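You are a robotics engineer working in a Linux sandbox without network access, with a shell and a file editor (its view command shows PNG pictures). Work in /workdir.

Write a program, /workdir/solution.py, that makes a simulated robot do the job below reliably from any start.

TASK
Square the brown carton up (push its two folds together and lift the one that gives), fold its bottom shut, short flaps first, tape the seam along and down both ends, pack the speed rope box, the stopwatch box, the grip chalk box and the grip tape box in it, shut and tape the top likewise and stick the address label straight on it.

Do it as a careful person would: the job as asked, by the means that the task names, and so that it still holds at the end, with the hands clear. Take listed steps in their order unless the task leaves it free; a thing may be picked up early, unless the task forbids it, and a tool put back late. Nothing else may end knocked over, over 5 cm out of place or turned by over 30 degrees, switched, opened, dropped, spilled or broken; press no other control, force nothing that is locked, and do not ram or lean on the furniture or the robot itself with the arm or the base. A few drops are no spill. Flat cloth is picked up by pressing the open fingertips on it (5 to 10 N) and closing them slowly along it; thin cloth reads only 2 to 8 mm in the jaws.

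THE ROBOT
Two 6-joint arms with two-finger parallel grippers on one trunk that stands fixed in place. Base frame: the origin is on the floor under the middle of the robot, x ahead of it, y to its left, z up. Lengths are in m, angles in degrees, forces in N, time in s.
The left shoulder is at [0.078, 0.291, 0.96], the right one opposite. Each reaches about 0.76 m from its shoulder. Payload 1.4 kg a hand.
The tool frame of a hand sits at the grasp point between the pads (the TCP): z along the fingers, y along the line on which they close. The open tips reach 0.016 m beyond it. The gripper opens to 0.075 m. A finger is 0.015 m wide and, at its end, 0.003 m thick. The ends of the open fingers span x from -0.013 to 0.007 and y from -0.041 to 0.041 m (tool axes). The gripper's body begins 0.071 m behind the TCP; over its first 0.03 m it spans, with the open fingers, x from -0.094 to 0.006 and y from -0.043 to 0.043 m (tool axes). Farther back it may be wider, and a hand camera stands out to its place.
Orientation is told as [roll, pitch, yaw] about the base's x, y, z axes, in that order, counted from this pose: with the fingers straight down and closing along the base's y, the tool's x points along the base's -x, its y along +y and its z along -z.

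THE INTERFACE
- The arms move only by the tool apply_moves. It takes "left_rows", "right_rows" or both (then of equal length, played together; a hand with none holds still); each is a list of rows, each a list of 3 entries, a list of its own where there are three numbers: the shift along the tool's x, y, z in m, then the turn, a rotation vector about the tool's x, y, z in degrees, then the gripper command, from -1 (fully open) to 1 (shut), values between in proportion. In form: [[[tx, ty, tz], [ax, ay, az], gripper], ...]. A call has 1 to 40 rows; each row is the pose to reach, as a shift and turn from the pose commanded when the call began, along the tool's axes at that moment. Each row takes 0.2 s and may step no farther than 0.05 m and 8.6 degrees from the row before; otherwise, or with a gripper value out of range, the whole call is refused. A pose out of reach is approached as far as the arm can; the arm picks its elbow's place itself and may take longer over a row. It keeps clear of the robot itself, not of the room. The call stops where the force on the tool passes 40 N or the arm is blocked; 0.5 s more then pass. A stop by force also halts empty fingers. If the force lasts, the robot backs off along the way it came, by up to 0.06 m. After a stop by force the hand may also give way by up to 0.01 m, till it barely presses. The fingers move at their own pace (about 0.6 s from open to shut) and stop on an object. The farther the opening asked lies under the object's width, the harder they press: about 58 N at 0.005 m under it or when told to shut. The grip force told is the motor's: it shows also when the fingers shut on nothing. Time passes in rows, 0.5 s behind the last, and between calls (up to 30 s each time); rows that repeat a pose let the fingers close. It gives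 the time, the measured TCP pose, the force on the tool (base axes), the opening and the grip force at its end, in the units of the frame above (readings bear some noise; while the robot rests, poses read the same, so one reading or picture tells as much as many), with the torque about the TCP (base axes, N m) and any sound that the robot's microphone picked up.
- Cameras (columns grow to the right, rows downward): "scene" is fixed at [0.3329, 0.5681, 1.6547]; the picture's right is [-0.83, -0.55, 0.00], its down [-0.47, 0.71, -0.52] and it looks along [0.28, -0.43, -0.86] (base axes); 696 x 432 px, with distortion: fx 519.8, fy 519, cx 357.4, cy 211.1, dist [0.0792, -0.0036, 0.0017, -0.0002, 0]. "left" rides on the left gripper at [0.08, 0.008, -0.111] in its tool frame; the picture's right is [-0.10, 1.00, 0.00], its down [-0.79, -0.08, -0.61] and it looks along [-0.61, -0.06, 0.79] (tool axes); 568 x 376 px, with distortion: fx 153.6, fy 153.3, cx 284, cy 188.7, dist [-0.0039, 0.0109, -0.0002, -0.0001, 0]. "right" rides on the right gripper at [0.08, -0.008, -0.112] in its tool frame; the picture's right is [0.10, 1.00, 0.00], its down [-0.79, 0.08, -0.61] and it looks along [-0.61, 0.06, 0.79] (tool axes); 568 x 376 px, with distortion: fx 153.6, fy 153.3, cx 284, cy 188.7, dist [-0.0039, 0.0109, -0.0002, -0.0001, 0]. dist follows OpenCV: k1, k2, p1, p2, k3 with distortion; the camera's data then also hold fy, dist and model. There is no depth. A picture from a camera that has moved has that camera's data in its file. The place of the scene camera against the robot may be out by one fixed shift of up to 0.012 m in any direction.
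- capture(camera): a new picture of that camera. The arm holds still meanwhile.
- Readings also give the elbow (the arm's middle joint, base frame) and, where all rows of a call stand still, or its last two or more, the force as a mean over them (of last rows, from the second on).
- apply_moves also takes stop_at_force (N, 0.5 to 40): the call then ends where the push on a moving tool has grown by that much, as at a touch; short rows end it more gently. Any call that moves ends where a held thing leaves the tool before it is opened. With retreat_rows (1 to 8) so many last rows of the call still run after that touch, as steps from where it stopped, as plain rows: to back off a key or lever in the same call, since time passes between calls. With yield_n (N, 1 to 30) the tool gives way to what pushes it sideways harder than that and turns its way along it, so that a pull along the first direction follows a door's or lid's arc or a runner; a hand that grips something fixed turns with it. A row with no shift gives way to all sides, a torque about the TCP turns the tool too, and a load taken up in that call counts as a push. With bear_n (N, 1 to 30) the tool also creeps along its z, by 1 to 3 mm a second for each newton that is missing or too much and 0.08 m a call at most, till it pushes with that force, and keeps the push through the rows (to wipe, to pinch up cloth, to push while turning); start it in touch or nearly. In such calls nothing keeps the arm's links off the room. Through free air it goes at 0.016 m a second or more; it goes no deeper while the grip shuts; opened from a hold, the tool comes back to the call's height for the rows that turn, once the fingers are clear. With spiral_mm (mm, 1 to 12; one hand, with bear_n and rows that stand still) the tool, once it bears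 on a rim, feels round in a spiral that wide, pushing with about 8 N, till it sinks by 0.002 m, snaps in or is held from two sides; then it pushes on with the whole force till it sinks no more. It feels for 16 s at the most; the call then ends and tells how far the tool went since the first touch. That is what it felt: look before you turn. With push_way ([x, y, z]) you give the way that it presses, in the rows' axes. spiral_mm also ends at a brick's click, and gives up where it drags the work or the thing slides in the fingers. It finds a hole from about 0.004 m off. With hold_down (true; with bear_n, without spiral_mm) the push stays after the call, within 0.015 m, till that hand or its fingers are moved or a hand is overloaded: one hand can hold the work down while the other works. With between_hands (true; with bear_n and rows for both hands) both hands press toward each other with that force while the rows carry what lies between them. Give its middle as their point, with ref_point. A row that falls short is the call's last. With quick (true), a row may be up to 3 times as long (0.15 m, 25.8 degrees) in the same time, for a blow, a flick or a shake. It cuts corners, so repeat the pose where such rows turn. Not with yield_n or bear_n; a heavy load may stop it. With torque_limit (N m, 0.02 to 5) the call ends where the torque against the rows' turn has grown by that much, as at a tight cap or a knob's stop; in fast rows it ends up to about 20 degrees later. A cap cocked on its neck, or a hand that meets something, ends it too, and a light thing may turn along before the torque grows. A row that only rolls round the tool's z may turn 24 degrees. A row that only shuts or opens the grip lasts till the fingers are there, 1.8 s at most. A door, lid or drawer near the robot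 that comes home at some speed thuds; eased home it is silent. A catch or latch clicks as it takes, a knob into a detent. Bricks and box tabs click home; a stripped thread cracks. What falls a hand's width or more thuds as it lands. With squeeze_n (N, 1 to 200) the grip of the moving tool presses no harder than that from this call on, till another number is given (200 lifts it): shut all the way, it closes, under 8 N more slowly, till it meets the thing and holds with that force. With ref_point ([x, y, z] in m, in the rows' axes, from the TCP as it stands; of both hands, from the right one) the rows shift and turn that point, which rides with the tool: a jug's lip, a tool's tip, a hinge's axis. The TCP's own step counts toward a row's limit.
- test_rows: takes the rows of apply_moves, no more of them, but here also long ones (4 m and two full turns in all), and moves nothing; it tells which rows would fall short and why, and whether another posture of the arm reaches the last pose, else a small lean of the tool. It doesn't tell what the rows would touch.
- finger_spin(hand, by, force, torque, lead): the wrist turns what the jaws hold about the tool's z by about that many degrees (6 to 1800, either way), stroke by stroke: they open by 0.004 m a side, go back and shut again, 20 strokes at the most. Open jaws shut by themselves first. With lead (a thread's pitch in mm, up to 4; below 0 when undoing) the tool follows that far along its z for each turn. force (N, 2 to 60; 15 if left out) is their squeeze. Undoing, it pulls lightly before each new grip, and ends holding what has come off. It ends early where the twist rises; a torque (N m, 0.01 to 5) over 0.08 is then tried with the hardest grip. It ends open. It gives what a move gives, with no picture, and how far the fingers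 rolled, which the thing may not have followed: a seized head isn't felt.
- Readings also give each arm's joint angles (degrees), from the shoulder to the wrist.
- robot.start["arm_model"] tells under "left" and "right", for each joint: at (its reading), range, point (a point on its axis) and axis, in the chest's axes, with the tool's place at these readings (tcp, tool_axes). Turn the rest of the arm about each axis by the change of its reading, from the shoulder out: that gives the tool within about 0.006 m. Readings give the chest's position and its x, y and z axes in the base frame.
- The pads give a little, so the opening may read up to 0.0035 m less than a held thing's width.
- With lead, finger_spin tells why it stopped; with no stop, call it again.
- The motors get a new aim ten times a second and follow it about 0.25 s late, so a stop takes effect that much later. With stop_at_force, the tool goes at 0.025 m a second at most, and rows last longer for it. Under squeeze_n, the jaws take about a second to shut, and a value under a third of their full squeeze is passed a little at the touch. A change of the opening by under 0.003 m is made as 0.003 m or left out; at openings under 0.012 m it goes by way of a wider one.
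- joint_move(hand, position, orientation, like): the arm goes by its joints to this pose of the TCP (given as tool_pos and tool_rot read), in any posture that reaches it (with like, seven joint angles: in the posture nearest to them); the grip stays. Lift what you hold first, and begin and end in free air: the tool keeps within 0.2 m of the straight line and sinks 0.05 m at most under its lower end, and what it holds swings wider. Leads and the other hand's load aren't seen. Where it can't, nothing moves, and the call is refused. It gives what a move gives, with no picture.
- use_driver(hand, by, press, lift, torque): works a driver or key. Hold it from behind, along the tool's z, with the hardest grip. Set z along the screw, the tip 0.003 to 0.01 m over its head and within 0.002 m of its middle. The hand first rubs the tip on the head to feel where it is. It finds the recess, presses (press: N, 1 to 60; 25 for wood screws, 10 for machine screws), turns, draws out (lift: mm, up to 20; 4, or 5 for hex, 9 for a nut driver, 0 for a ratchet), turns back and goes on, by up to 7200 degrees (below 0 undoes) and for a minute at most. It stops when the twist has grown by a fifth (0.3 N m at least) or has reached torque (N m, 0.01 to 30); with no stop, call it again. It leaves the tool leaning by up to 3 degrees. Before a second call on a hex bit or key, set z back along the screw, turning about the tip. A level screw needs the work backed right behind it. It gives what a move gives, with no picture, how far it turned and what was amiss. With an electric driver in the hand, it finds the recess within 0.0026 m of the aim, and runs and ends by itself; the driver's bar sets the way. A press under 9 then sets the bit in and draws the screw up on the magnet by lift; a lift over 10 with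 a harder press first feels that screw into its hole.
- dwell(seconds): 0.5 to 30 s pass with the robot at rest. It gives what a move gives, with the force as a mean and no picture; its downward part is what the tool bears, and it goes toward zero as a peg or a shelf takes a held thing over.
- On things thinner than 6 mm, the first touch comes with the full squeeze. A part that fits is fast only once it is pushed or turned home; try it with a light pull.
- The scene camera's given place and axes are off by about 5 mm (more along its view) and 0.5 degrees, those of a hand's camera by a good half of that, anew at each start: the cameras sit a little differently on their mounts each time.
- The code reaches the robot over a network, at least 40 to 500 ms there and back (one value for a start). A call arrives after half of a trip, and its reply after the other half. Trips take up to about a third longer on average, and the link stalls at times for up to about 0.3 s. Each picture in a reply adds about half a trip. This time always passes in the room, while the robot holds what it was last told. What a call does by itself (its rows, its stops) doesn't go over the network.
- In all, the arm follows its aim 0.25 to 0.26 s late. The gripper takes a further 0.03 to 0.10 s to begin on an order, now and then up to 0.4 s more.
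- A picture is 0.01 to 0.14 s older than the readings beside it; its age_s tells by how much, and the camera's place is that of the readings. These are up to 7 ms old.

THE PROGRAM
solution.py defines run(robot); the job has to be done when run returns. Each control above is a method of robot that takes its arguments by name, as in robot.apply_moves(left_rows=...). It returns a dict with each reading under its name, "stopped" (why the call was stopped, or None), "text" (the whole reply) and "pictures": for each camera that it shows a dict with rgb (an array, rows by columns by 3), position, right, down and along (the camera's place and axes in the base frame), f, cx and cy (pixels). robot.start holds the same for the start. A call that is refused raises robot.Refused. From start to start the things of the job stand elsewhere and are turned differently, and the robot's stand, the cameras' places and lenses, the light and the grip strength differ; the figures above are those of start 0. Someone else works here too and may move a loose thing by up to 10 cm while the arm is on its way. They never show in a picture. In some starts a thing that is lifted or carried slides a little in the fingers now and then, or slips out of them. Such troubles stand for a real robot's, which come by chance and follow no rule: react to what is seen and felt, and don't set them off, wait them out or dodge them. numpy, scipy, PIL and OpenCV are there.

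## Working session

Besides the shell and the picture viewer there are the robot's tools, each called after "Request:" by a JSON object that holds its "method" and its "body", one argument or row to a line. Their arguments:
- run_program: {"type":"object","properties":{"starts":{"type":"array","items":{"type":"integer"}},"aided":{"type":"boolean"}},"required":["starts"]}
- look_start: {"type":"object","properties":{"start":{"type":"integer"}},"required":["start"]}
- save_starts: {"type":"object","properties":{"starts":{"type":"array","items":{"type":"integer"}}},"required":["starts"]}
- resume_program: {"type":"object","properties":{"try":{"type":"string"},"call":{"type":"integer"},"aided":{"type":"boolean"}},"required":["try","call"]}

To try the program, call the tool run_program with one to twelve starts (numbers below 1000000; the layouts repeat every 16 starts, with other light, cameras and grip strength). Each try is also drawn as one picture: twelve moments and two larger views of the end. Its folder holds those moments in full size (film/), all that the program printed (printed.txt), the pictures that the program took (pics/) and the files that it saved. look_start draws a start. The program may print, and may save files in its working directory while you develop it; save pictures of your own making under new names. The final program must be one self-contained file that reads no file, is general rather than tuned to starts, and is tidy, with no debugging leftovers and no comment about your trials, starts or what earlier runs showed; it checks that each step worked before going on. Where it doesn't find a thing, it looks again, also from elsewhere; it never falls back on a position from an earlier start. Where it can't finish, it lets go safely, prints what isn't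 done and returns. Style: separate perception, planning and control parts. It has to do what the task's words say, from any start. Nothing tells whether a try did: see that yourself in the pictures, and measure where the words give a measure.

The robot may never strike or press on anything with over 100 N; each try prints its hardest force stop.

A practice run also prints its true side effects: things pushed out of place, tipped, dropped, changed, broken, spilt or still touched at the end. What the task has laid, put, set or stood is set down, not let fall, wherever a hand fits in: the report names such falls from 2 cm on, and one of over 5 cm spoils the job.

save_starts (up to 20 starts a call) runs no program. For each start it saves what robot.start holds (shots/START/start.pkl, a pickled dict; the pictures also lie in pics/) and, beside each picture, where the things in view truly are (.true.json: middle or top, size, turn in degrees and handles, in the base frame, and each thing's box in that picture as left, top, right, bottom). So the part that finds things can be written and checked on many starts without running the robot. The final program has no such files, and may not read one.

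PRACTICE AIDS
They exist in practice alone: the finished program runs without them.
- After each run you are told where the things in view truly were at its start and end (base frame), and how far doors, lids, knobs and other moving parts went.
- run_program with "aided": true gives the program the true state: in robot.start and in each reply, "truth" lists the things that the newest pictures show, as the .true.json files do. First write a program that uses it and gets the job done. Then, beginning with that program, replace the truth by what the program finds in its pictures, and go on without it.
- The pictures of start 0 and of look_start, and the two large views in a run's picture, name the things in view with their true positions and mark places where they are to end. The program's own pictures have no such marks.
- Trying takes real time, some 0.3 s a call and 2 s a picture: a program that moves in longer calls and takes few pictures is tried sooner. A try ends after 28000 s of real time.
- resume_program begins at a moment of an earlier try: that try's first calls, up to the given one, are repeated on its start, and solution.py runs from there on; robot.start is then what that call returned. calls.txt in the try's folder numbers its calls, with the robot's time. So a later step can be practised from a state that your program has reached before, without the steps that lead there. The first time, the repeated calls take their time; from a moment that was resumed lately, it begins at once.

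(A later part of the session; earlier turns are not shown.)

```bash
cd /workdir/dev; cat src/05_models.py; cat hooks.py; cat r.sh m.sh ed.py
```

```text
# =====================================================================================
# Models: the shapes of the things, and of the robot among them
# =====================================================================================

TABLE, MAT = 0.72, 0.722
MAT_SIZE = vec(0.30, 0.42, 0.002)
CORNERS = np.array([(x, y, z) for x in (-1, 1) for y in (-1, 1) for z in (-1, 1)], float)
EDGES = np.array([(a, b) for b in range(8) for a in range(b) if abs(CORNERS[a] - CORNERS[b]).sum() == 2])


class Block:
    """A cuboid of one material."""

    def __init__(self, pose, size, material=None):
        self.pose, self.half, self.material = pose, np.asarray(size, float) / 2, material

    def corners(self):
        return self.pose.at(CORNERS * self.half)

    def lines(self):
        return self.corners()[EDGES]

    def inner_points(self, step):
        counts = np.maximum(1, np.round(2 * self.half / step)).astype(int)
        grid = np.meshgrid(*[(2 * np.arange(n) + 1) / n - 1 for n in counts])
        return self.pose.at(np.stack(grid, -1).reshape(-1, 3) * self.half)


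class Disc(Block):
    """A cylinder about its z axis."""

    RIM = np.array([(cosd(a), sind(a), 1) for a in range(0, 361, 20)])

    def lines(self):
        rim = self.pose.at(self.RIM * self.half)
        return np.stack([rim[:-1], rim[1:]], 1)

    def inner_points(self, step):
        points = super().inner_points(step)
        return points[np.linalg.norm(self.pose.local(points)[:, :2], axis=1) < self.half[0]]


class Blocks:
    """Many blocks, arranged for measuring distances and casting rays."""

    def __init__(self, blocks):
        self.R = np.array([b.pose.R for b in blocks]).reshape(-1, 3, 3)
        self.p = np.array([b.pose.p for b in blocks]).reshape(-1, 1, 3)
        self.half = np.array([b.half for b in blocks]).reshape(-1, 1, 3)
        self.round = np.array([isinstance(b, Disc) for b in blocks], bool)

    def distances(self, points):
        """From each block (rows) to each point (columns); negative inside."""
        local = (points - self.p) @ self.R
        local[self.round, :, 0] = np.linalg.norm(local[self.round, :, :2], axis=-1)
        local[self.round, :, 1] = 0
        beyond = abs(local) - self.half
        return np.linalg.norm(np.maximum(beyond, 0), axis=-1) + np.minimum(beyond.max(-1), 0)

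    def hits(self, origin, rays):
        """How far along each unit ray (columns) each block (rows) begins."""
        o, d = (origin - self.p) @ self.R, rays @ self.R + 1e-12
        near, far = (-np.sign(d) * self.half - o) / d, (np.sign(d) * self.half - o) / d
        for k in np.flatnonzero(self.round):
            a, b = (d[k, :, :2] ** 2).sum(1), d[k, :, :2] @ o[k, 0, :2]
            square = b * b - a * ((o[k, 0, :2] ** 2).sum() - self.half[k, 0, 0] ** 2)
            root = np.sign(square) * np.sqrt(abs(square))
            near[k, :, :2], far[k, :, :2] = ((-b - root) / a)[:, None], ((-b + root) / a)[:, None]
        near, far = near.max(-1), far.min(-1)
        return np.where((near < far) & (near > 0), near, np.inf)


class Thing:
    """Something with a pose; its blocks follow from that."""

    SUPPORT = 0.3  # the share of its edges that pictures must show for it to count as found

    def __init__(self, pose):
        self.pose = pose

    def but(self, **changes):
        other = copy.copy(self)
        other.__dict__.update(changes)
        return other

    def varied(self, x, y, yaw):
        return self.but(pose=Pose(self.pose.p + (x, y, 0), rz(yaw) @ self.pose.R))

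    def put(self, x, y, yaw):
        return self.varied(x - self.pose.p[0], y - self.pose.p[1], yaw - self.pose.yaw)

    def hull(self):
        """Blocks that cover all of it."""
        return self.blocks()

    def marks(self):
        """Blocks whose colours it shows from every side."""
        return self.blocks()

    def corners(self):
        return np.vstack([block.corners() for block in self.blocks()])

    def footing(self):
        """The points that have to stand over the table."""
        return self.pose.p[None]


class Mat(Thing):
    SUPPORT = 0.2

    def blocks(self):
        return [Block(self.pose, MAT_SIZE, "mat")]


class Box(Thing):
    """One of the goods. Its size is given as it lies: length, width, height."""

    KINDS = {"speed rope box": ("orange", vec(0.15, 0.048, 0.036)), "grip chalk box": ("green", vec(0.07, 0.052, 0.036)),
             "grip tape box": ("purple", vec(0.09, 0.046, 0.034)), "stopwatch box": ("blue", vec(0.085, 0.056, 0.028))}
    CENTRE_OF_MASS, WEIGHT = FREE, 1.1

    def __init__(self, name, pose):
        super().__init__(pose)
        self.name = name
        self.colour, self.size = self.KINDS[name]

    def blocks(self):
        return [Block(self.pose, self.size, self.colour)]


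class Gun(Thing):
    """The tape gun: x from the handle toward the roller, z along the axis of its roll."""

    HEIGHT = TABLE + 0.029
    ROLLER, CENTRE_OF_MASS, WEIGHT = vec(0.141, -0.05, 0), vec(0.02, 0, -0.005), 4.5
    PARTS = [(Block, (-0.087, -0.0177, -0.001), (0.127, 0.02, 0.028), "red"),
             (Disc, (0.0365, 0.01, -0.001), (0.108, 0.108, 0.048), "tape"),
             (Disc, (0.0365, 0.01, 0.0), (0.07, 0.07, 0.048), "red"),
             (Disc, (0.141, -0.05, -0.003), (0.024, 0.024, 0.05), "dark")]

    def blocks(self):
        return [kind(self.pose @ Pose(place), size, material) for kind, place, size, material in self.PARTS]

    def hull(self):
        return self.blocks() + [Block(self.pose @ Pose((0.1, -0.02, -0.003), rz(-35)), (0.09, 0.05, 0.052))]


class Label(Thing):
    """The address label: x along its long side."""

    SIZE = vec(0.085, 0.06, 0.0004)

    def blocks(self):
        return [Block(self.pose, self.SIZE, "white")]


class Feeder(Thing):
    """The label feeder with its label: x points away from the side on which the label stands out."""

    SIZE, SUPPORT = vec(0.107, 0.117, 0.073), 0.18

    def label(self):
        return Label(self.pose @ Pose((-0.045, 0, self.SIZE[2] / 2 + 0.001)))

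    def blocks(self):
        return [Block(self.pose, self.SIZE, "dark")] + self.label().blocks()

    def marks(self):
        return [Block(self.pose @ Pose((-0.05, 0, -0.012)), (0.004, 0.115, 0.048), "dark")] + self.label().blocks()


class Placard(Thing):
    """The leaning sheet with the instructions, seen from the middle of its foot. It is known by its brown drawings."""

    DRAWINGS = [(0.153, 0.22), (0.05, 0.228), (-0.052, 0.23), (-0.152, 0.23), (0.153, 0.138), (0.053, 0.14), (-0.05, 0.13),
                (0.11, 0.052), (-0.1, 0.046)]

    def blocks(self):
        return [Block(self.pose @ Pose(FREE, ry(30)) @ Pose((0, y, z)), (0.002, 0.05, 0.05), "drawing") for y, z in self.DRAWINGS]

    def hull(self):
        return [Block(self.pose @ Pose(FREE, ry(30)) @ Pose((0.01, 0, 0.152)), (0.03, 0.43, 0.31))]


class Carton(Thing):
    """The carton, seen from the middle of its walls: x along the long walls, z toward the end that is worked on.

    Walls and flaps count 0 (+x, short), 1 (+y, long), 2 (-x, short), 3 (-y, long). `shear` is the angle between the
    walls (90: square); a flap's angle is 0 in line with its wall and 90 when shut."""

    LENGTH, WIDTH, FLAP, BOARD = 0.202, 0.152, 0.075, 0.0037
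    HINGE = (0.044, 0.048, 0.044, 0.048)
    WEIGHT = 0.9

    def __init__(self, pose, shear=90.0, upper=(0, 0, 0, 0), lower=(0, 0, 0, 0)):
        super().__init__(pose)
        self.shear, self.upper, self.lower = shear, tuple(upper), tuple(lower)

    @classmethod
    def lying(cls, x, y, yaw, shear):
        """The carton on its long wall, with the flaps of the bottom toward its frame's -y."""
        return cls(Pose((x, y, MAT + 0.002 + cls.WIDTH / 2 * sind(shear)), rz(yaw) @ rx(90)), shear)

    def hinge(self, wall):
        """The frame of an upper flap's hinge: x along it, y inward, z up the wall."""
        across = vec(cosd(self.shear), sind(self.shear), 0)
        middle = [X * self.LENGTH, across * self.WIDTH, -X * self.LENGTH, -across * self.WIDTH][wall] / 2
        return self.pose @ Pose(middle + Z * self.HINGE[wall], rz([self.shear, 180, 180 + self.shear, 0][wall]))

    def sheared(self, shear, wall):
        """With another shear, and this wall where it is."""
        other = self.but(shear=shear)
        return other.but(pose=self.pose + (self.hinge(wall).p - other.hinge(wall).p))

    def folded(self, angles):
        """With the upper flaps that are named by their walls at these angles."""
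        return self.but(upper=tuple(angles.get(wall, angle) for wall, angle in enumerate(self.upper)))

    @property
    def heading(self):
        """The yaw of its long walls, unless it lies on one of them."""
        return atand(-self.pose.R[0, 1], self.pose.R[1, 1])

    def stands(self):
        return self.pose.R[2, 2] > 0.9

    def loose_flaps(self):
        """The ranges in which the upper flaps may be found."""
        return dict.fromkeys(range(4), (-70, 90)) if self.stands() else {}

    def likely_upsets(self):
        """Itself, and how it may lie after a mishap."""
        if abs(self.pose.R[2, 1]) > 0.9:
            return [self] + [self.sheared(shear, 3) for shear in (3.4, 25, 40, 55, 70, 82)]
        return [self]

    def footing(self):
        return np.vstack([wall.corners() for wall in self.blocks()[:4]])

    def span(self, wall):
        return self.LENGTH if wall % 2 else self.WIDTH

    def flap(self, wall, angle, end=1):
        turned = Pose(Z * self.HINGE[wall] * (end - 1), ry(90 - 90 * end) @ rx(-angle))
        return Block(self.hinge(wall) @ turned @ Pose(Z * self.FLAP / 2), (self.span(wall) - 0.008, self.BOARD, self.FLAP), "card")

    def blocks(self):
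        walls = [Block(self.hinge(k) @ Pose(-Z * self.HINGE[k]), (self.span(k), self.BOARD, 2 * self.HINGE[k]), "card")
                 for k in range(4)]
        return (walls + [self.flap(k, angle) for k, angle in enumerate(self.upper)]
                + [self.flap(k, angle, -1) for k, angle in enumerate(self.lower)])


TRUNK = Block(Pose((0, 0, 0.75)), (0.2, 0.53, 0.16))
FINGER_BALLS = np.array([(0, 0.001, 0.012, 0.005), (-0.004, 0.003, 0.0, 0.009), (-0.01, 0.005, -0.018, 0.013),
                         (-0.008, 0.009, -0.04, 0.014), (-0.03, 0.009, -0.04, 0.014), (-0.01, 0.013, -0.062, 0.015),
                         (-0.052, 0.013, -0.062, 0.015)])
BODY_BALLS = np.array([(x, y, -0.087, 0.018) for x in (-0.08, -0.044, -0.01) for y in (-0.043, -0.014, 0.014, 0.043)]
                      + [(0.085, y, -0.122, 0.026) for y in (-0.008, 0.008)]
                      + [(-0.044, 0, -0.125, 0.034), (-0.08, 0, -0.165, 0.032), (0.035, 0, -0.125, 0.015)])


def placed(balls, pose):
    """Balls are rows of x, y, z and radius."""
    return np.column_stack([pose.at(balls[:, :3]), balls[:, 3]])


def arm_balls(arm, angles, opening):
    """Balls that cover the fingers, the hand, the forearm and (the last five) the upper arm."""
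    (shoulder, elbow, wrist, cuff), tool = arm.chain(angles)
    finger, steps = FINGER_BALLS + (0, opening / 2, 0, 0), np.linspace(0, 1, 6)[:, None]
    links = np.vstack([cuff, (cuff + wrist) / 2, wrist + steps * (elbow - wrist), elbow + steps[1:] * (shoulder - elbow)])
    return np.vstack([placed(np.vstack([finger, finger * (1, -1, 1, 1), BODY_BALLS]), tool),
                      np.column_stack([links, [0.042] * 8 + [0.05] * 5])])


def thing_balls(thing):
    """Balls that about cover a thing."""
    rows = []
    for block in thing.hull():
        radius = max(block.half.min(), 0.012)
        points = block.inner_points(1.5 * radius)
        rows.append(np.column_stack([points, np.full(len(points), radius if block.half.min() > 0.005 else 0.005)]))
    return np.vstack(rows)
"""tracing, checkpoints and truth for real runs. solution.py: from hooks import *; def run(robot): full(robot)"""
import sys,zlib,inspect,traceback; sys.path.insert(0,'/workdir/dev')
from dk import *
from sv import gauge
from scipy.optimize import least_squares
class S: n=0; TR={}; G=Pose(FREE); top=False; depth=0; w=None; aid=False; log=None; looks=0; verbose=False
def say(*a):
    if S.log is None: S.log=open('trace.txt','a')
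    print(*a,file=S.log,flush=True)
def note(o):
    for t in o.get('truth',[]): S.TR[t['name'].replace('brown carton','C')]=dict(t,n=S.n)
_call=Hands.call
def call(s,control,**k):
    try: o=_call(s,control,**k)
    except s.robot.Refused as e: S.n+=1; say('   !! REFUSED',S.n,control,e); raise
    S.n+=1; note(o)
    extra=[l for l in o["text"].split("\n") if l and not l.startswith(('left_','right_','chest','clock','taken','stops so far')) and 'joints allow' not in l]
    if extra or o.get('stopped'): say('   !!',S.n,control,o.get('stopped'),str(extra)[:300])
    if control=='apply_moves':
        f=sys._getframe(1)
        while f and not f.f_code.co_filename.endswith('40_skills.py'): f=f.f_back
        who=f'{f.f_code.co_name}:{f.f_lineno}' if f else '?'
        with open('moves.txt','a') as g:
            print(S.n,f"{s.reading['clock']:.0f}s",who,*[f"{h[0]} lag{np.round(s.lag(h)*1e3).astype(int)} F{np.round(s.exerted(h)).astype(int)} w{s.opening(h)*1e3:.1f}" for h in HANDS if h+'_rows' in k],brief(),file=g)
    return o
Hands.call=call
def fresh(): return {k:t for k,t in S.TR.items() if t['n']==S.n}
def brief():
    T=fresh(); c=T.get('C')
    return '| '+(f"{c['centre']} y{c['yaw']:.0f} t{c['tilt']} " if c else '')+' '.join(f"{''.join(w[0] for w in k.split()[1:])}={t['now']:.0f}" for k,t in sorted(T.items()) if 'now' in t and (('top' in k)==S.top or k=='C left wall'))
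WALL={'right':0,'back':1,'left':2,'front':3}
def true_carton(est,T,G,top):
    if top: est=Carton(est.pose@Pose(FREE,ry(180)),180-est.shear)
    fl=[(WALL[k.split()[1]],1 if 'bottom' in k else -1,t) for k,t in T.items() if k.startswith('C ') and k.endswith('flap')]
    if len(fl)<2: return None
    sh=[t['now'] if 'back' not in k else 180-t['now'] for k,t in T.items() if k.startswith('C ') and k.endswith('wall')]
    shear=max(3.4,np.mean(sh)) if sh else est.shear
    def res(x,R0):
        c=Carton(Pose(est.pose.p+x[:3],rotation(x[3:]*500)@R0),shear); r=[]
        for w,e,t in fl:
            h=c.hinge(w); r+=[*(h.at(Z*c.HINGE[w]*(e-1))-G.at(t['pivot'])),*(0.05*(-e*h.R[:,0]-G.R@t['axis']))]
        return r
    best=min(((least_squares(res,np.zeros(6),args=(R0,)),R0) for R0 in (est.pose.R,rx(90)@est.pose.R,ry(90)@est.pose.R)),key=lambda a:a[0].cost); x,R0=best[0].x,best[1]
    up=[np.nan]*4; lo=[np.nan]*4
    for w,e,t in fl: (up if e>0 else lo)[w]=t['now']
    c=Carton(Pose(est.pose.p+x[:3],rotation(x[3:]*500)@R0),shear,up,lo)
    if top: m=lambda a:[a[2],a[1],a[0],a[3]]; c=Carton(c.pose@Pose(FREE,ry(180)),180-shear,m(lo),m(up))
    return c.but(res=np.sqrt(2*best[0].cost/len(fl)))
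def true_thing(name,est,T,G,top):
    if name=='carton': return true_carton(est,T,G,top)
    t=T.get({'tape gun':'red tape gun','label feeder':'address label'}.get(name,name))
    if t is None: return None
    P=G@Pose(t['centre'],rz(t['yaw']))
    if name=='label feeder': P=P@Pose(FREE,rz(90))@Pose((0.044,0,-0.0385))
    if name=='address label': P=P@Pose(FREE,rz(90))
    if name in Box.KINDS or name=='address label':
        if abs(wrap(P.yaw-est.pose.yaw))>90: P=P@Pose(FREE,rz(180))
    return est.but(pose=P,tilt=t['tilt'])
def tell(t):
    s=f"({t.pose.p[0]:.3f},{t.pose.p[1]:.3f},{t.pose.p[2]:.3f}) y{t.pose.yaw:.0f}"
    if isinstance(t,Carton): s+=f" zz{t.pose.R[2,2]:.1f} sh{t.shear:.0f} up["+' '.join(f'{a:.0f}' for a in t.upper)+']'
    return s
def compare(f,t):
    if t is None: return 'no truth'
    d=(f.pose.p-t.pose.p)*1e3; r=rotvec(f.pose.R@t.pose.R.T); s=f"ERR {d[0]:.0f},{d[1]:.0f},{d[2]:.0f} y{r[2]:.1f} t{np.hypot(*r[:2]):.0f}"
    if isinstance(f,Carton): s+=f" sh{f.shear-t.shear:.0f} up["+' '.join(f'{a-b:.0f}' for a,b in zip(f.upper,t.upper))+']'
    elif t.tilt: s+=f' TILT {t.tilt}'
    return s
def dump(kind,*a):
    os.makedirs('looks',exist_ok=True)
    def strip(o):
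        if isinstance(o,View): o=copy.copy(o); o.cache={}
        return [strip(x) for x in o] if type(o) is list else o
    open(f'looks/{S.n:04}_{kind}.pkl','wb').write(zlib.compress(pickle.dumps(([strip(x) for x in a],fresh_all(),S.G,S.top)),1))
def fresh_all(): return {k:t for k,t in S.TR.items() if t['n']>=S.moved}
S.moved=0
_send=Hands.send
def send(s,*a):
    try: return _send(s,*a)
    finally:
        if any(s.push[h].any() for h in HANDS) or S.w and (S.w.cargo or S.w.pinching): S.moved=S.n
Hands.send=send
def load(f): return pickle.loads(zlib.decompress(open(f,'rb').read()))
_identify=Worker.identify
def identify(w,name,guesses,views,*a):
    t0=time.process_time(); f=_identify(w,name,guesses,views,*a); dump('id',name,list(guesses),views,*a)
    T=fresh_all(); t=true_thing(name,f or guesses[0],T,S.G,S.top)
    say(' '*S.depth+f"  ~{S.n} {name} {len(views)}v",'NOT FOUND' if f is None else f"{tell(f)} sup{f.support:.2f} {compare(f,t)}",f'{time.process_time()-t0:.1f}s','' if f or not t else 'true '+tell(t))
    if S.aid and t is not None:
        g=f or guesses[0]
        if name=='carton': t=t.but(upper=tuple(b if np.isnan(a) else min(a,90) for a,b in zip(t.upper,g.upper)),lower=g.lower,pose=g.put(*t.pose.p[:2],g.pose.yaw-rotvec(g.pose.R@t.pose.R.T)[2]).pose)
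        return t
    return f
Worker.identify=identify
_cargo=Worker.check_cargo
def check_cargo(w,hand,views):
    c=w.cargo[hand]; tool=w.hands.pose(hand); before=c.thing; dump('cargo',c.name,c.thing,tool,views,w.in_sight(c.name))
    try: return _cargo(w,hand,views)
    finally:
        t=fresh_all().get({'tape gun':'red tape gun'}.get(c.name,c.name)); d=c.thing.pose.p-before.pose.p
        say(' '*S.depth+f"  ~{S.n} cargo {c.name} moved {np.round(d*1e3)} {np.round(rotvec(c.thing.pose.R@before.pose.R.T))} sup{getattr(c.thing,'support',0):.2f}",
            '' if not t else f"ERR(tool) {np.round((c.thing.pose.p-tool.local(S.G.at(t['centre'])))*1e3)} tilt {t['tilt']} mine {math.degrees(math.acos(np.clip((tool@c.thing.pose).R[2,2],-1,1))):.0f}")
Worker.check_cargo=check_cargo
_stock=Worker.stock
def stock(w,views):
    dump('stock',views,w.hands.arms); _stock(w,views)
    pickle.dump(w.lens,open('lens.pkl','wb')); W=w.things
    if 'C' in S.TR:
        o=things(S.TR); o['tape gun']=o.get('gun'); o['label feeder']=o.get('feeder'); N_=[n for n in ['carton','tape gun',*Box.KINDS] if W.get(n) and o.get(n)]
        S.G=gauge([W[n] for n in N_],[o[n] for n in N_])
        for n,f in W.items(): say('   ',n,f and tell(f),compare(f,true_thing(n,f,S.TR,S.G,False)) if f and o.get(n) else '')
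Worker.stock=stock
def checkpoint(w,name):
    H=w.hands; keep=H.robot,H.reading,w.lens; H.robot=None; H.reading={k:v for k,v in H.reading.items() if k not in('pictures','truth')}; w.lens=None
    with open('states.pkl','ab') as f: pickle.dump((S.n,name,pickle.dumps((w,S.TR,S.G,S.top,S.moved))),f)
    H.robot,H.reading,w.lens=keep
def traced(f,name):
    @functools.wraps(f)
    def g(w,*a,**k):
        checkpoint(w,name); say(' '*S.depth+f"{S.n} {w.hands.reading['clock']:.0f}s {name}",*[x if isinstance(x,(str,int)) else tell(x) for x in a if isinstance(x,(str,int,Thing))]); S.depth+=1
        try: return f(w,*a,**k)
        except Failed as e: say(' '*S.depth+f'{S.n} FAILED in {name}: {e}'); raise
        finally: S.depth-=1
    return g
QUIET={'mat_front','mat_right','glide_poses','box_at','look_at_flaps','sealing_place','tumbling_place','take_by_the_sides','leave_the_sides','bring'}
for n,f in list(sol.__dict__.items()):
    if inspect.isfunction(f) and f.__code__.co_filename.endswith('40_skills.py') and f.__code__.co_varnames[:1]==('worker',) and n not in QUIET and not n.endswith('_needs'):
        sol.__dict__[n]=globals()[n]=traced(f,n)
for n in ('recover','finish','survey'): setattr(Worker,n,traced(getattr(Worker,n),n))
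sol.STEPS=tuple((a,getattr(sol,f.__name__,None) or getattr(Worker,f.__name__)) for a,f in sol.STEPS)
_turned=sol.turn_over
def _print(*a): say('   PRINT',*a)
sol.print=lambda *a:(print(*a),_print(*a))
_to=sol.turned_over
def _turned_over(c):
    if sys._getframe(1).f_code.co_name=='turn_over': S.top=True
    return _to(c)
sol.turned_over=_turned_over
def restore(run,n,name=None):
    d=sorted(glob.glob(f'/workdir/runs/{run}*'))[-1]; f=open(d+'/states.pkl','rb')
    while True:
        k,nm,b=pickle.load(f)
        if k==n and name in(None,nm): break
    w,S.TR,S.G,S.top,S.moved=pickle.loads(b); S.n=n; S.w=w; w.lens=pickle.load(open(d+'/lens.pkl','rb'))
    return w
def resume(robot,run,n,name=None):
    w=restore(run,n,name); H=w.hands; H.robot=robot; pickle.dump(w.lens,open('lens.pkl','wb'))
    if 'left_tool_pos' in robot.start:
        gap=max(H.read_pose(h).gap(Pose(robot.start[h+'_tool_pos'],from_rpy(*robot.start[h+'_tool_rot'])))[0] for h in HANDS)
        assert gap<0.004,f'wrong call {gap}'
    return w
def steps(w,first=0,last=99,before=None):
    try:
        if before: before()
        for what,step in sol.STEPS[first:last]: step(w)
        print('DONE')
    except (Failed,w.hands.robot.Refused) as e: sol.print('STOPPED',e); return
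    except Exception: say(traceback.format_exc()); raise
    if last>=len(sol.STEPS): w.finish()
    else: checkpoint(w,'end'); say(S.n,'end')
def begin(robot):
    note(robot.start); S.w=Worker(robot); return S.w
def full(robot,last=99): steps(begin(robot),0,last)
#!/bin/bash
# r.sh run call first_step [last_step] [name] [before-code]
cat > /workdir/solution.py <<F
import sys; sys.path.insert(0,'/workdir/dev')
from hooks import *
def run(robot):
    w=resume(robot,'$1',$2,${5:-None}); S.aid=${AID:-False}
    def before():
        ${6:-pass}
    steps(w,$3,${4:-99},before)
F
#!/bin/bash
# m.sh first last [run]: moves between these calls
d=$(ls -d /workdir/runs/${3:-}*/ | tail -1)
awk -v a=$1 -v b=$2 '$1>=a && $1<=b' $d/moves.txt | sed -E 's/ [0-9]+s ([a-z_]{1,7})[a-z_]*:/ \1:/; s/\[ +/[/g; s/ +/ /g; s/ w0\.0//g; s/ (bw|rw)=[-0-9]+//g; s/ [a-z]{3}=-?[01]\b//g; s/lag//g; s/, /,/g; s/0\.([0-9]{1,3})/.\1/g' | cut -c1-170
"""helpers for editing the sources"""
import re
def sub(f,old,new,n=1):
    p=[x for x in __import__('glob').glob('/workdir/dev/src/*.py') if f in x][0]; s=open(p).read()
    assert s.count(old)>=1 and (n!=1 or s.count(old)==1),(f,old,s.count(old)); open(p,'w').write(s.replace(old,new))
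def put(f,head,new):
    """replaces the def/class that begins with head"""
    p=[x for x in __import__('glob').glob('/workdir/dev/src/*.py') if f in x][0]; s=open(p).read()
    ms=list(re.finditer(r'^( *)'+re.escape(head),s,re.M)); assert len(ms)==1,(head,len(ms)); m=ms[0]; ind=len(m.group(1))
    e=re.compile(r'\n+ {0,%d}[^ \n]'%ind).search(s,m.end()); end=e.start() if e else len(s.rstrip('\n'))
    start=m.start()
    if not new.strip(): start=len(s[:start].rstrip('\n'))
    open(p,'w').write(s[:start]+new.strip('\n')+s[end:])
```

```bash
cd /workdir/dev; cat src/25_planning.py; ./m.sh 36 200 082; cat ../runs/082*/trace.txt
```

```text
# =====================================================================================
# Planning: places, grasps, viewpoints and routes
# =====================================================================================

HOME, PARK, HIGH = vec(5, 10, 85, 65, 90, 0), vec(-15, 10, 85, 65, 90, 0), vec(0, 5, 70, 60, 90, 0)
LOOKOUTS = [vec(*posture) for posture in itertools.product((-15, 0, 15, 30), (-10, 12, 35), (65, 85, 105), (25, 55, 80), (60, 90, 120), (0,))]
SIDE_ZONE = Block(Pose((0.5, -0.855, TABLE)), (1.0, 0.4, 0.15))
NOTHING = np.zeros((0, 4))


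def clearance(balls, obstacles):
    return (obstacles.distances(balls[:, :3]) - balls[:, 3]).min(initial=1.0)


def apart(first, second):
    """The gap between two arms' balls. The robot keeps a wide berth about its upper arms."""
    radii = [balls[:, 3] + 0.04 * (np.arange(len(balls)) >= len(balls) - 5) for balls in (first, second)]
    return (np.linalg.norm(first[:, None, :3] - second[:, :3], axis=-1) - radii[0][:, None] - radii[1]).min()


class Limb:
    """An arm as it stands, with its jaws' opening and the balls, in the tool's frame, of what it carries."""

    def __init__(self, arm, angles, jaws, cargo=NOTHING):
        self.arm, self.angles, self.jaws, self.cargo = arm, angles, jaws, cargo

    def at(self, angles):
        return Limb(self.arm, angles, self.jaws, self.cargo)

    def balls(self):
        return np.vstack([placed(self.cargo, self.arm.tool(self.angles)), arm_balls(self.arm, self.angles, self.jaws)])

    def ways_off(self):
        """Postures above this one."""
        tool = self.arm.tool(self.angles)
        shifts = (0.05 * Z, 0.12 * Z, 0.04 * Z - 0.06 * tool.R[:, 2])
        postures = [self.arm.solve(self.arm.eased(tool + shift)) for shift in shifts]
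        return [posture for posture in postures if self.arm.margin(posture) > 0]


class Planner:
    """Plans among the things as they were last seen. An ease of 1 is comfortable, one of 0 only just possible."""

    def __init__(self, arms, things):
        self.arms, self.things = arms, things

    def others(self, *names):
        return [thing for name, thing in self.things.items() if thing and name not in names + ("mat",)]

    def obstacles(self, *without):
        return Blocks([SIDE_ZONE] + hulls(self.others(*without)))

    def table(self):
        return Blocks([Block(self.things["mat"].pose @ Pose((0.5 - MAT_SIZE[0] / 2, 0, -0.1)), (1, 2, 0.2))])

    def overhang(self, thing):
        """What it counts against a place that the thing stands out over the table's front edge, or the carton over the mat."""
        local = self.things["mat"].pose.local(thing.footing())[:, :2]
        off_table, off_mat = (-local[:, 0] - MAT_SIZE[0] / 2).max(), (abs(local) - MAT_SIZE[:2] / 2).max()
        return max(0, off_table - 0.03) / 0.03 + np.clip(off_mat - 0.03, 0, 0.05) / 0.25 * isinstance(thing, Carton)

    def ease(self, name, shapes, moments, enough=-9.0):
        """The ease with which these shapes of a thing, and the hands at these moments, fit in; gives up under `enough`."""
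        obstacles, table = self.obstacles(name), self.table()
        worst = min([1.0] + [clearance(thing_balls(shape), obstacles) / 0.012 for shape in shapes])
        for moment in moments:
            bodies = []
            for hand, way in moment.items():
                arm = self.arms[hand]
                pose = arm.eased(way.pose, 8) if way.loose else way.pose
                angles = arm.solve(pose)
                worst = min(worst, arm.margin(angles) / 8, 1 - pose.gap(way.pose)[1] / 40)
                if worst < enough or angles is None:
                    return worst
                bodies.append(arm_balls(arm, angles, WIDE if way.jaws is None else way.jaws))
                worst = min(worst, clearance(bodies[-1], obstacles) / 0.012, clearance(bodies[-1][2 * len(FINGER_BALLS):], table) / 0.012)
            if len(bodies) == 2:
                worst = min(worst, apart(*bodies) / 0.012)
        return worst

    def merit(self, name, thing, needs, enough=-9.0):
        """How good the thing's place is for needs(thing), which gives shapes and moments."""
        overhang = self.overhang(thing)
        return -9.0 if 1 - overhang < enough else self.ease(name, *needs(thing), enough + overhang) - overhang

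    def station(self, name, wish, needs, turns=(0,), reach=0.12):
        """The thing at the best place near the wished one."""
        steps = np.arange(-reach, reach + 1e-6, 0.015)
        best, best_score = wish, -9.0
        for cost, *change in sorted((math.hypot(x, y) / 0.3 + abs(turn) / 70, x, y, turn) for x in steps for y in steps for turn in turns):
            if 1 - cost < best_score:
                break
            score = self.merit(name, wish.varied(*change), needs, best_score + cost) - cost
            if score > best_score:
                best, best_score = wish.varied(*change), score
        return best

    def glide(self, name, thing, goal, *hindrances):
        """Poses by which a thing slides to its goal without touching the others, and the clearance that it keeps."""
        obstacles = Blocks([SIDE_ZONE] + hulls(self.others(name) + list(hindrances)))
        balls = placed(thing_balls(thing), thing.pose.inverse())
        wanted = min(0.012, *(clearance(placed(balls, pose), obstacles) - 0.002 for pose in (thing.pose, goal.pose)))

        def room(path):
            poses = [a.blend(b, t) for a, b in zip([thing.pose] + path, path) for t in np.linspace(0.1, 1, 10)]
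            return min(wanted, *(clearance(placed(balls, pose), obstacles) for pose in poses))

        detours = sorted(itertools.product((-0.1, -0.05, 0, 0.05), (-0.1, -0.05, 0, 0.05, 0.1), (0.1, 0.5, 0.9)), key=lambda d: math.hypot(*d[:2]))
        halfway = (thing.pose.p + goal.pose.p) / 2
        path = [goal.pose]
        if room(path) < wanted:
            path = max([path] + [[Pose(halfway + (x, y, 0), thing.pose.blend(goal.pose, t).R), goal.pose] for x, y, t in detours], key=room)
        return path, room(path)

    def box_holds(self, name):
        """The ways to take hold of a box where it lies, best first: score, hand and grasp."""
        box, holds = self.things[name], []
        for cost, grasp, opening in box_holds(box):
            if holds and 1 - cost < holds[0][0] - 0.4:
                break
            for hand in HANDS:
                way = Way(box.pose @ grasp, opening)
                score = self.ease(name, [], [{hand: way}], enough=0.2)
                if score > 0.2:
                    holds = sorted(holds + [(score - cost, hand, Way(grasp, opening))], key=lambda hold: -hold[0])
        return holds

    def route(self, limb, goal, other):
        """The postures by which an arm gets to its goal, and by how much it keeps more than the wanted clearance."""
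        obstacles, table, beside, arm = self.obstacles(), self.table(), other.balls(), limb.arm

        def room(angles):
            balls = limb.at(angles).balls()
            return min(clearance(balls, obstacles), clearance(balls, table), apart(balls, beside) + 0.005, (arm.margin(angles) + 3) / 100)

        ends = [(arm.tool(angles).p, room(angles) - 0.004) for angles in (limb.angles, goal)]

        @functools.cache
        def slack(a, b):
            postures = np.linspace(nodes[a], nodes[b], 2 + int(abs(nodes[a] - nodes[b]).max() / 3))[1:]
            return min(room(q) - min(0.025, *(least + 0.1 * np.linalg.norm(arm.tool(q).p - p) for p, least in ends)) for q in postures)

        nodes, stages = [limb.angles, goal], []
        for postures in (limb.ways_off(), [HOME, PARK, HIGH], limb.at(goal).ways_off()):
            stages.append([()] + [(len(nodes) + k,) for k in range(len(postures))])
            nodes += postures
        paths = sorted(((0, *sum(vias, ()), 1) for vias in itertools.product(*stages)),
                       key=lambda path: sum(abs(nodes[a] - nodes[b]) @ (2, 2, 1.5, 1, 1, 0.5) + 5 for a, b in zip(path, path[1:])))
        best = None
        for path in paths:
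            least = min(slack(a, b) for a, b in zip(path, path[1:]))
            if best is None or least > best[1]:
                best = [nodes[k] for k in path[1:]], least
            if least >= 0:
                break
        return best

    def routes(self, limbs, goals):
        """The hands' routes in the order in which they are best taken, and their least slack."""
        best = None
        for order in itertools.permutations(goals):
            now, plan, least = dict(limbs), [], 1.0
            for hand in order:
                postures, slack = self.route(now[hand], goals[hand], now[OTHER[hand]])
                now[hand], least = now[hand].at(goals[hand]), min(least, slack)
                plan.append((hand, postures))
            if best is None or least > best[1]:
                best = plan, least
            if least >= 0:
                break
        return best

    def lookout(self, limb, other, lens, points, hiding, seen_from):
        """The posture that shows these points best, past the hiding blocks and from elsewhere than the places seen from."""
        arm, lens, beside, hiding = limb.arm, copy.copy(lens), other.balls(), Blocks(hiding)

        def worth(angles):
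            lens.pose = arm.tool(angles) @ arm.mount
            rays = points - lens.pose.p
            distances = np.linalg.norm(rays, axis=1)
            rays, centres = rays / distances[:, None], beside[:, :3] - lens.pose.p
            along = rays @ centres.T
            behind_arm = ((centres ** 2).sum(1) - along ** 2 < beside[:, 3] ** 2) & (along > 0) & (along < distances[:, None])
            seen = lens.shows(points) & ~behind_arm.any(1) & (hiding.hits(lens.pose.p, rays).min(0, initial=9) > distances)
            novelty = min([1.0] + [np.linalg.norm(lens.pose.p - place) / 0.2 for place in seen_from])
            return (seen * np.minimum(1, 0.25 / distances)).mean() * (0.2 + 0.8 * novelty) - abs(angles - limb.angles).max() / 600

        obstacles, table = self.obstacles(), self.table()
        for angles in sorted(LOOKOUTS + [limb.angles], key=worth, reverse=True):
            balls = limb.at(angles).balls()
            if angles is limb.angles or min(clearance(balls, obstacles), clearance(balls, table) - 0.03, apart(balls, beside),
                                            arm.margin(angles) / 200) > 0.04:
                return angles
37 push_fo:123 l [1 4 5] F[0 1 1] | [.482,-.024,.724] y-102 t0 lw=2
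38 push_fo:123 r [3 -2 5] F[0 -1 2] | [.482,-.024,.724] y-102 t0 lw=2
41 push_fo:126 l [2 4 0] F[0 1 1] r [1 -2 2] F[0 -1 1] | [.482,-.024,.724] y-102 t0 lw=2
42 push_fo:127 l [0 -1 1] F[0 0 0] r [3 1 2] F[0 0 1] | [.482,-.024,.724] y-102 t0 lw=2
43 push_fo:127 r [1 1 2] F[0 0 0] | [.482,-.024,.724] y-102 t0 lw=2
44 push_fo:127 r [-2 1 1] F[0 0 -1] | [.482,-.024,.724] y-102 t0 lw=2
45 push_fo:128 l [2 -1 0] F[0 -1 -9] r [8 2 4] F[0 0 0] | [.482,-.024,.724] y-102 t0 lw=2
46 push_fo:131 r [12 18 4] F[3 7 -7] | [.482,-.024,.724] y-102 t0 lw=2
47 push_fo:132 l [4 -1 0] F[-3 -17 -8] r [4 -8 -1] F[4 19 3] | [.487,-.009,.724] y-102 t0 lw=2
48 push_fo:136 l [1 -7 1] F[-2 -14 -10] r [8 -12 -2] F[4 13 -3] | [.487,-.005,.724] y-103 t0 lw=32
49 push_fo:136 l [1 -6 0] F[-1 -9 -10] r [4 -21 -3] F[2 5 -4] | [.487,-.005,.725] y-103 t1 lw=66
50 push_fo:136 l [1 -7 0] F[-1 -7 -11] r [-1 -25 11] F[1 2 -1] | [.487,-.006,.727] y-103 t1 lw=98
51 push_fo:137 r [5 -3 7] F[1 1 -1] | [.487,-.006,.726] y-103 t1 lw=100
52 push_fo:138 l [1 0 4] F[0 0 1] | [.522,.099,.736] y-109 t6 lw=54
53 push_fo:139 r [6 2 9] F[0 1 0] | [.557,.171,.735] y-114 t6 fbf=3 lw=43
54 push_fo:140 r [-1 0 3] F[0 0 0] | [.557,.171,.734] y-113 t6 fbf=2 lw=43
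55 push_fo:141 r [0 1 2] F[0 0 0] | [.557,.171,.734] y-113 t6 fbf=2 lw=43
56 push_fo:142 l [2 4 1] F[0 2 2] | [.557,.171,.734] y-113 t6 fbf=2
59 push_fo:123 l [-4 -9 -4] F[1 -2 -3] | [.557,.171,.734] y-113 t6 fbf=2 lw=43
60 push_fo:123 r [0 -3 -1] F[1 1 -6] | [.557,.171,.734] y-113 t6 fbf=2 lw=43
63 push_fo:126 l [2 -1 4] F[-1 0 1] r [2 -2 2] F[0 -1 2] | [.557,.171,.734] y-113 t6 fbf=2 lw=43
64 push_fo:127 l [2 0 5] F[-1 1 2] r [2 2 4] F[0 0 0] | [.557,.171,.734] y-113 t6 fbf=2 lw=43
65 push_fo:127 l [1 0 2] F[0 0 0] r [1 1 3] F[0 0 0] | [.557,.171,.734] y-113 t6 fbf=2 lw=43
66 push_fo:127 l [1 1 1] F[0 0 0] r [1 1 3] F[0 0 0] | [.557,.171,.734] y-113 t6 fbf=2 lw=43
67 push_fo:128 l [4 0 0] F[1 0 -6] r [6 5 10] F[0 0 0] | [.557,.171,.734] y-113 t6 fbf=2 lw=43
68 push_fo:131 r [-3 -3 -5] F[1 2 -3] | [.559,.172,.733] y-113 t6 lw=46
69 push_fo:132 l [7 4 0] F[-2 -8 -6] r [-31 -81 -28] F[0 -1 1] | [.56,.176,.735] y-112 t6 lw=78
70 square_:179 l [-3 -4 -4] F[1 -1 0] | [.564,.18,.735] y-113 t6 lw=75
71 square_:179 l [1 0 2] F[0 0 1] | [.565,.182,.735] y-111 t7 lw=70
72 square_:179 r [0 2 -2] F[0 0 -2] | [.565,.183,.734] y-111 t6 lw=47
73 square_:179 r [4 1 9] F[0 -1 4] | [.565,.183,.734] y-111 t6 lw=47
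74 square_:179 l [0 3 -1] F[-1 1 2] | [.565,.183,.734] y-111 t6 lw=47
77 push_fo:123 l [4 -4 10] F[1 -1 -1] | [.565,.183,.734] y-111 t6 lw=47
78 push_fo:123 r [-2 2 -10] F[1 1 -4] | [.565,.183,.734] y-111 t6 lw=47
81 push_fo:126 l [6 -1 3] F[0 0 2] r [4 0 5] F[0 0 3] | [.565,.183,.734] y-111 t6 lw=47
82 push_fo:127 l [4 0 3] F[0 0 1] r [2 3 5] F[0 0 1] | [.565,.183,.734] y-111 t6 lw=47
83 push_fo:127 l [5 0 6] F[0 0 1] r [0 0 1] F[0 0 0] | [.565,.183,.734] y-111 t6 lw=47
84 push_fo:127 l [5 0 6] F[0 0 1] | [.565,.183,.734] y-111 t6 lw=47
85 push_fo:128 l [2 -2 0] F[0 0 -6] r [9 6 15] F[0 0 2] | [.565,.183,.734] y-111 t6 lw=47
86 push_fo:131 r [1 -3 0] F[1 2 -2] | [.565,.184,.733] y-111 t7 fbf=2 lw=51
87 push_fo:132 l [3 2 -1] F[-1 -8 -8] r [-25 -74 -12] F[-1 -1 0] | [.569,.191,.733] y-109 t6 fbf=2 lw=78
88 square_:179 l [-6 -5 -7] F[1 -1 0] | [.579,.192,.727] y-107 t3 lw=75
89 square_:179 l [8 1 12] F[0 0 2] | [.578,.194,.727] y-107 t3 lw=75
90 square_:179 r [5 5 5] F[0 -1 7] | [.578,.195,.723] y-107 t1 lw=47
91 square_:179 r [1 0 7] F[-1 -1 4] | [.578,.195,.723] y-107 t1 lw=47
92 square_:179 l [1 3 -3] F[-1 1 1] | [.578,.195,.723] y-107 t1 lw=47
95 push_fo:123 l [4 -6 7] F[0 -1 0] | [.578,.195,.723] y-107 t1 lw=47
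96 push_fo:123 r [2 7 6] F[0 0 2] | [.578,.195,.723] y-107 t1 lw=47
99 push_fo:126 l [10 2 4] F[1 0 1] r [3 3 4] F[0 0 3] | [.578,.195,.723] y-107 t1 lw=47
100 push_fo:127 l [-6 -2 -2] F[0 -1 -1] r [-1 1 0] F[0 1 -2] | [.578,.195,.723] y-107 t1 lw=47
101 push_fo:127 l [-1 0 4] F[0 0 0] | [.578,.195,.723] y-107 t1 lw=47
102 push_fo:127 l [3 1 4] F[0 0 1] | [.578,.195,.723] y-107 t1 lw=47
103 push_fo:128 l [3 1 -1] F[0 0 -8] r [2 2 9] F[-1 -1 3] | [.578,.195,.723] y-107 t1 lw=47
104 push_fo:131 r [3 -12 12] F[0 0 3] | [.582,.202,.723] y-106 t1 lw=50
105 push_fo:132 l [3 2 -1] F[-2 -8 -8] r [-9 -74 -12] F[-1 -2 2] | [.58,.201,.724] y-107 t1 lw=75
106 square_:179 l [-3 -5 -3] F[-1 -1 0] | [.581,.203,.724] y-107 t2 lw=75
107 square_:179 l [3 1 4] F[-1 1 2] | [.581,.203,.725] y-107 t2 lw=75
108 square_:179 r [3 4 4] F[0 0 0] | [.582,.203,.723] y-106 t1 lw=47
109 square_:179 r [1 1 4] F[1 1 -1] | [.582,.203,.723] y-106 t1 lw=47
110 square_:179 l [1 2 -5] F[0 0 1] | [.582,.203,.723] y-106 t1 lw=47
113 push_fo:123 l [1 -6 4] F[0 -1 0] | [.582,.203,.723] y-106 t1 lw=47
114 push_fo:123 r [-1 2 19] F[0 0 2] | [.582,.203,.723] y-106 t1 lw=47
117 push_fo:126 l [0 -1 2] F[-1 0 1] r [0 -1 2] F[-1 -1 4] | [.582,.203,.723] y-106 t1 lw=47
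118 push_fo:127 l [-3 0 2] F[0 0 -1] r [-4 -2 2] F[-1 0 1] | [.582,.203,.723] y-106 t1 lw=47
119 push_fo:127 l [-3 0 1] F[0 0 0] r [2 0 -3] F[1 1 -3] | [.582,.203,.723] y-106 t1 lw=47
120 push_fo:127 l [5 1 7] F[-1 1 2] r [1 2 0] F[0 0 0] | [.582,.203,.723] y-106 t1 lw=47
121 push_fo:128 l [6 1 0] F[1 0 -8] r [1 2 6] F[1 1 -5] | [.582,.203,.723] y-106 t1 lw=47
122 push_fo:131 r [1 -9 -6] F[1 2 -3] | [.584,.211,.723] y-107 t0 lw=47
123 push_fo:132 l [8 5 -1] F[-1 -8 -9] r [-22 -88 -44] F[2 1 -9] | [.583,.205,.724] y-106 t0 lw=89
124 square_:179 l [5 -1 -1] F[2 -1 -2] | [.583,.205,.723] y-106 t1 lw=89
125 square_:179 l [3 1 4] F[0 0 0] | [.583,.205,.723] y-106 t1 lw=89
126 square_:179 r [0 -1 -23] F[3 3 -10] | [.591,.222,.723] y-105 t1 lw=47
127 square_:179 r [2 0 2] F[1 1 -2] | [.591,.222,.723] y-105 t1 lw=47
128 square_:179 l [0 1 -4] F[0 0 0] | [.591,.222,.723] y-105 t1 lw=47
131 push_fo:123 l [0 -5 4] F[0 -1 -1] | [.591,.222,.723] y-105 t1 lw=47
132 push_fo:123 r [3 4 8] F[-1 -1 3] | [.591,.222,.723] y-105 t1 lw=47
135 push_fo:126 l [0 -2 2] F[0 0 -1] r [5 2 5] F[-1 -1 6] | [.591,.222,.723] y-105 t1 lw=47
136 push_fo:127 l [-1 -1 1] F[0 0 0] r [0 2 4] F[1 1 -3] | [.591,.222,.723] y-105 t1 lw=47
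137 push_fo:127 r [6 3 12] F[-1 -1 6] | [.591,.222,.723] y-105 t1 lw=47
138 push_fo:127 r [0 2 4] F[1 1 -2] | [.591,.222,.723] y-105 t1 lw=47
139 push_fo:128 l [1 0 -1] F[0 0 -8] r [5 6 14] F[0 0 -1] | [.591,.222,.723] y-105 t1 lw=47
140 push_fo:131 r [2 -12 4] F[1 1 -1] | [.596,.232,.723] y-104 t1 lw=48
141 push_fo:132 l [4 6 -1] F[-2 -8 -8] r [0 -75 -13] F[-1 -1 1] | [.589,.227,.723] y-106 t1 lw=77
142 square_:179 l [2 1 -2] F[1 0 -1] | [.589,.227,.723] y-106 t1 lw=77
143 square_:179 l [1 0 4] F[1 0 -1] | [.59,.232,.724] y-106 t1 lw=76
144 square_:179 r [1 2 6] F[0 0 1] | [.593,.233,.723] y-105 t1 lw=47
145 square_:179 r [-1 -1 -7] F[2 2 -7] | [.593,.233,.723] y-105 t1 lw=47
146 square_:179 l [1 4 -2] F[-1 1 2] | [.593,.233,.723] y-105 t1 lw=47
36 52s square_up
 36 52s push_folds_together
    ~40 carton 2v (0.471,-0.095,0.729) y-101 zz0.0 sh4 up[0 0 0 0] sup0.53 ERR -1,1,0 y0.1 t1 sh0 up[0 0 0 0] 0.3s 
    ~58 carton 2v NOT FOUND 0.7s true (0.546,0.120,0.787) y-113 zz0.1 sh43 up[-0 0 -0 2]
 58 115s push_folds_together
    ~62 carton 2v NOT FOUND 0.5s true (0.546,0.120,0.787) y-113 zz0.1 sh43 up[-0 0 -0 2]
  69 FAILED in push_folds_together: the fingers slipped off the folds
   PRINT While trying to square the carton up: the fingers slipped off the folds
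 69 141s recover
    ~76 carton 2v NOT FOUND 0.7s true (0.557,0.135,0.791) y-111 zz0.1 sh47 up[-0 0 1 1]
 76 156s push_folds_together
    ~80 carton 2v NOT FOUND 0.5s true (0.557,0.135,0.791) y-111 zz0.1 sh47 up[-0 0 1 1]
  87 FAILED in push_folds_together: the fingers slipped off the folds
   PRINT While trying to square the carton up: the fingers slipped off the folds
 87 180s recover
    ~94 carton 2v NOT FOUND 0.7s true (0.568,0.148,0.781) y-107 zz-0.0 sh47 up[-0 0 1 1]
 94 194s push_folds_together
    ~98 carton 2v NOT FOUND 0.5s true (0.568,0.148,0.781) y-107 zz-0.0 sh47 up[-0 0 1 1]
  105 FAILED in push_folds_together: the fingers slipped off the folds
   PRINT While trying to square the carton up: the fingers slipped off the folds
 105 218s recover
    ~112 carton 2v NOT FOUND 0.6s true (0.572,0.157,0.781) y-106 zz-0.0 sh47 up[-0 0 1 1]
 112 232s push_folds_together
    ~116 carton 2v NOT FOUND 0.5s true (0.572,0.157,0.781) y-106 zz-0.0 sh47 up[-0 0 1 1]
  123 FAILED in push_folds_together: the fingers slipped off the folds
   PRINT While trying to square the carton up: the fingers slipped off the folds
 123 257s recover
    ~130 carton 2v NOT FOUND 0.7s true (0.583,0.175,0.780) y-105 zz-0.0 sh47 up[-0 0 1 1]
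 130 271s push_folds_together
    ~134 carton 2v NOT FOUND 0.4s true (0.583,0.175,0.780) y-105 zz-0.0 sh47 up[-0 0 1 1]
  141 FAILED in push_folds_together: the fingers slipped off the folds
   PRINT While trying to square the carton up: the fingers slipped off the folds
 141 295s recover
    ~148 carton 2v NOT FOUND 0.7s true (0.584,0.186,0.781) y-104 zz-0.0 sh47 up[-0 0 1 1]
 148 FAILED in square_up: could not square the carton up
   PRINT STOPPED could not square the carton up
```

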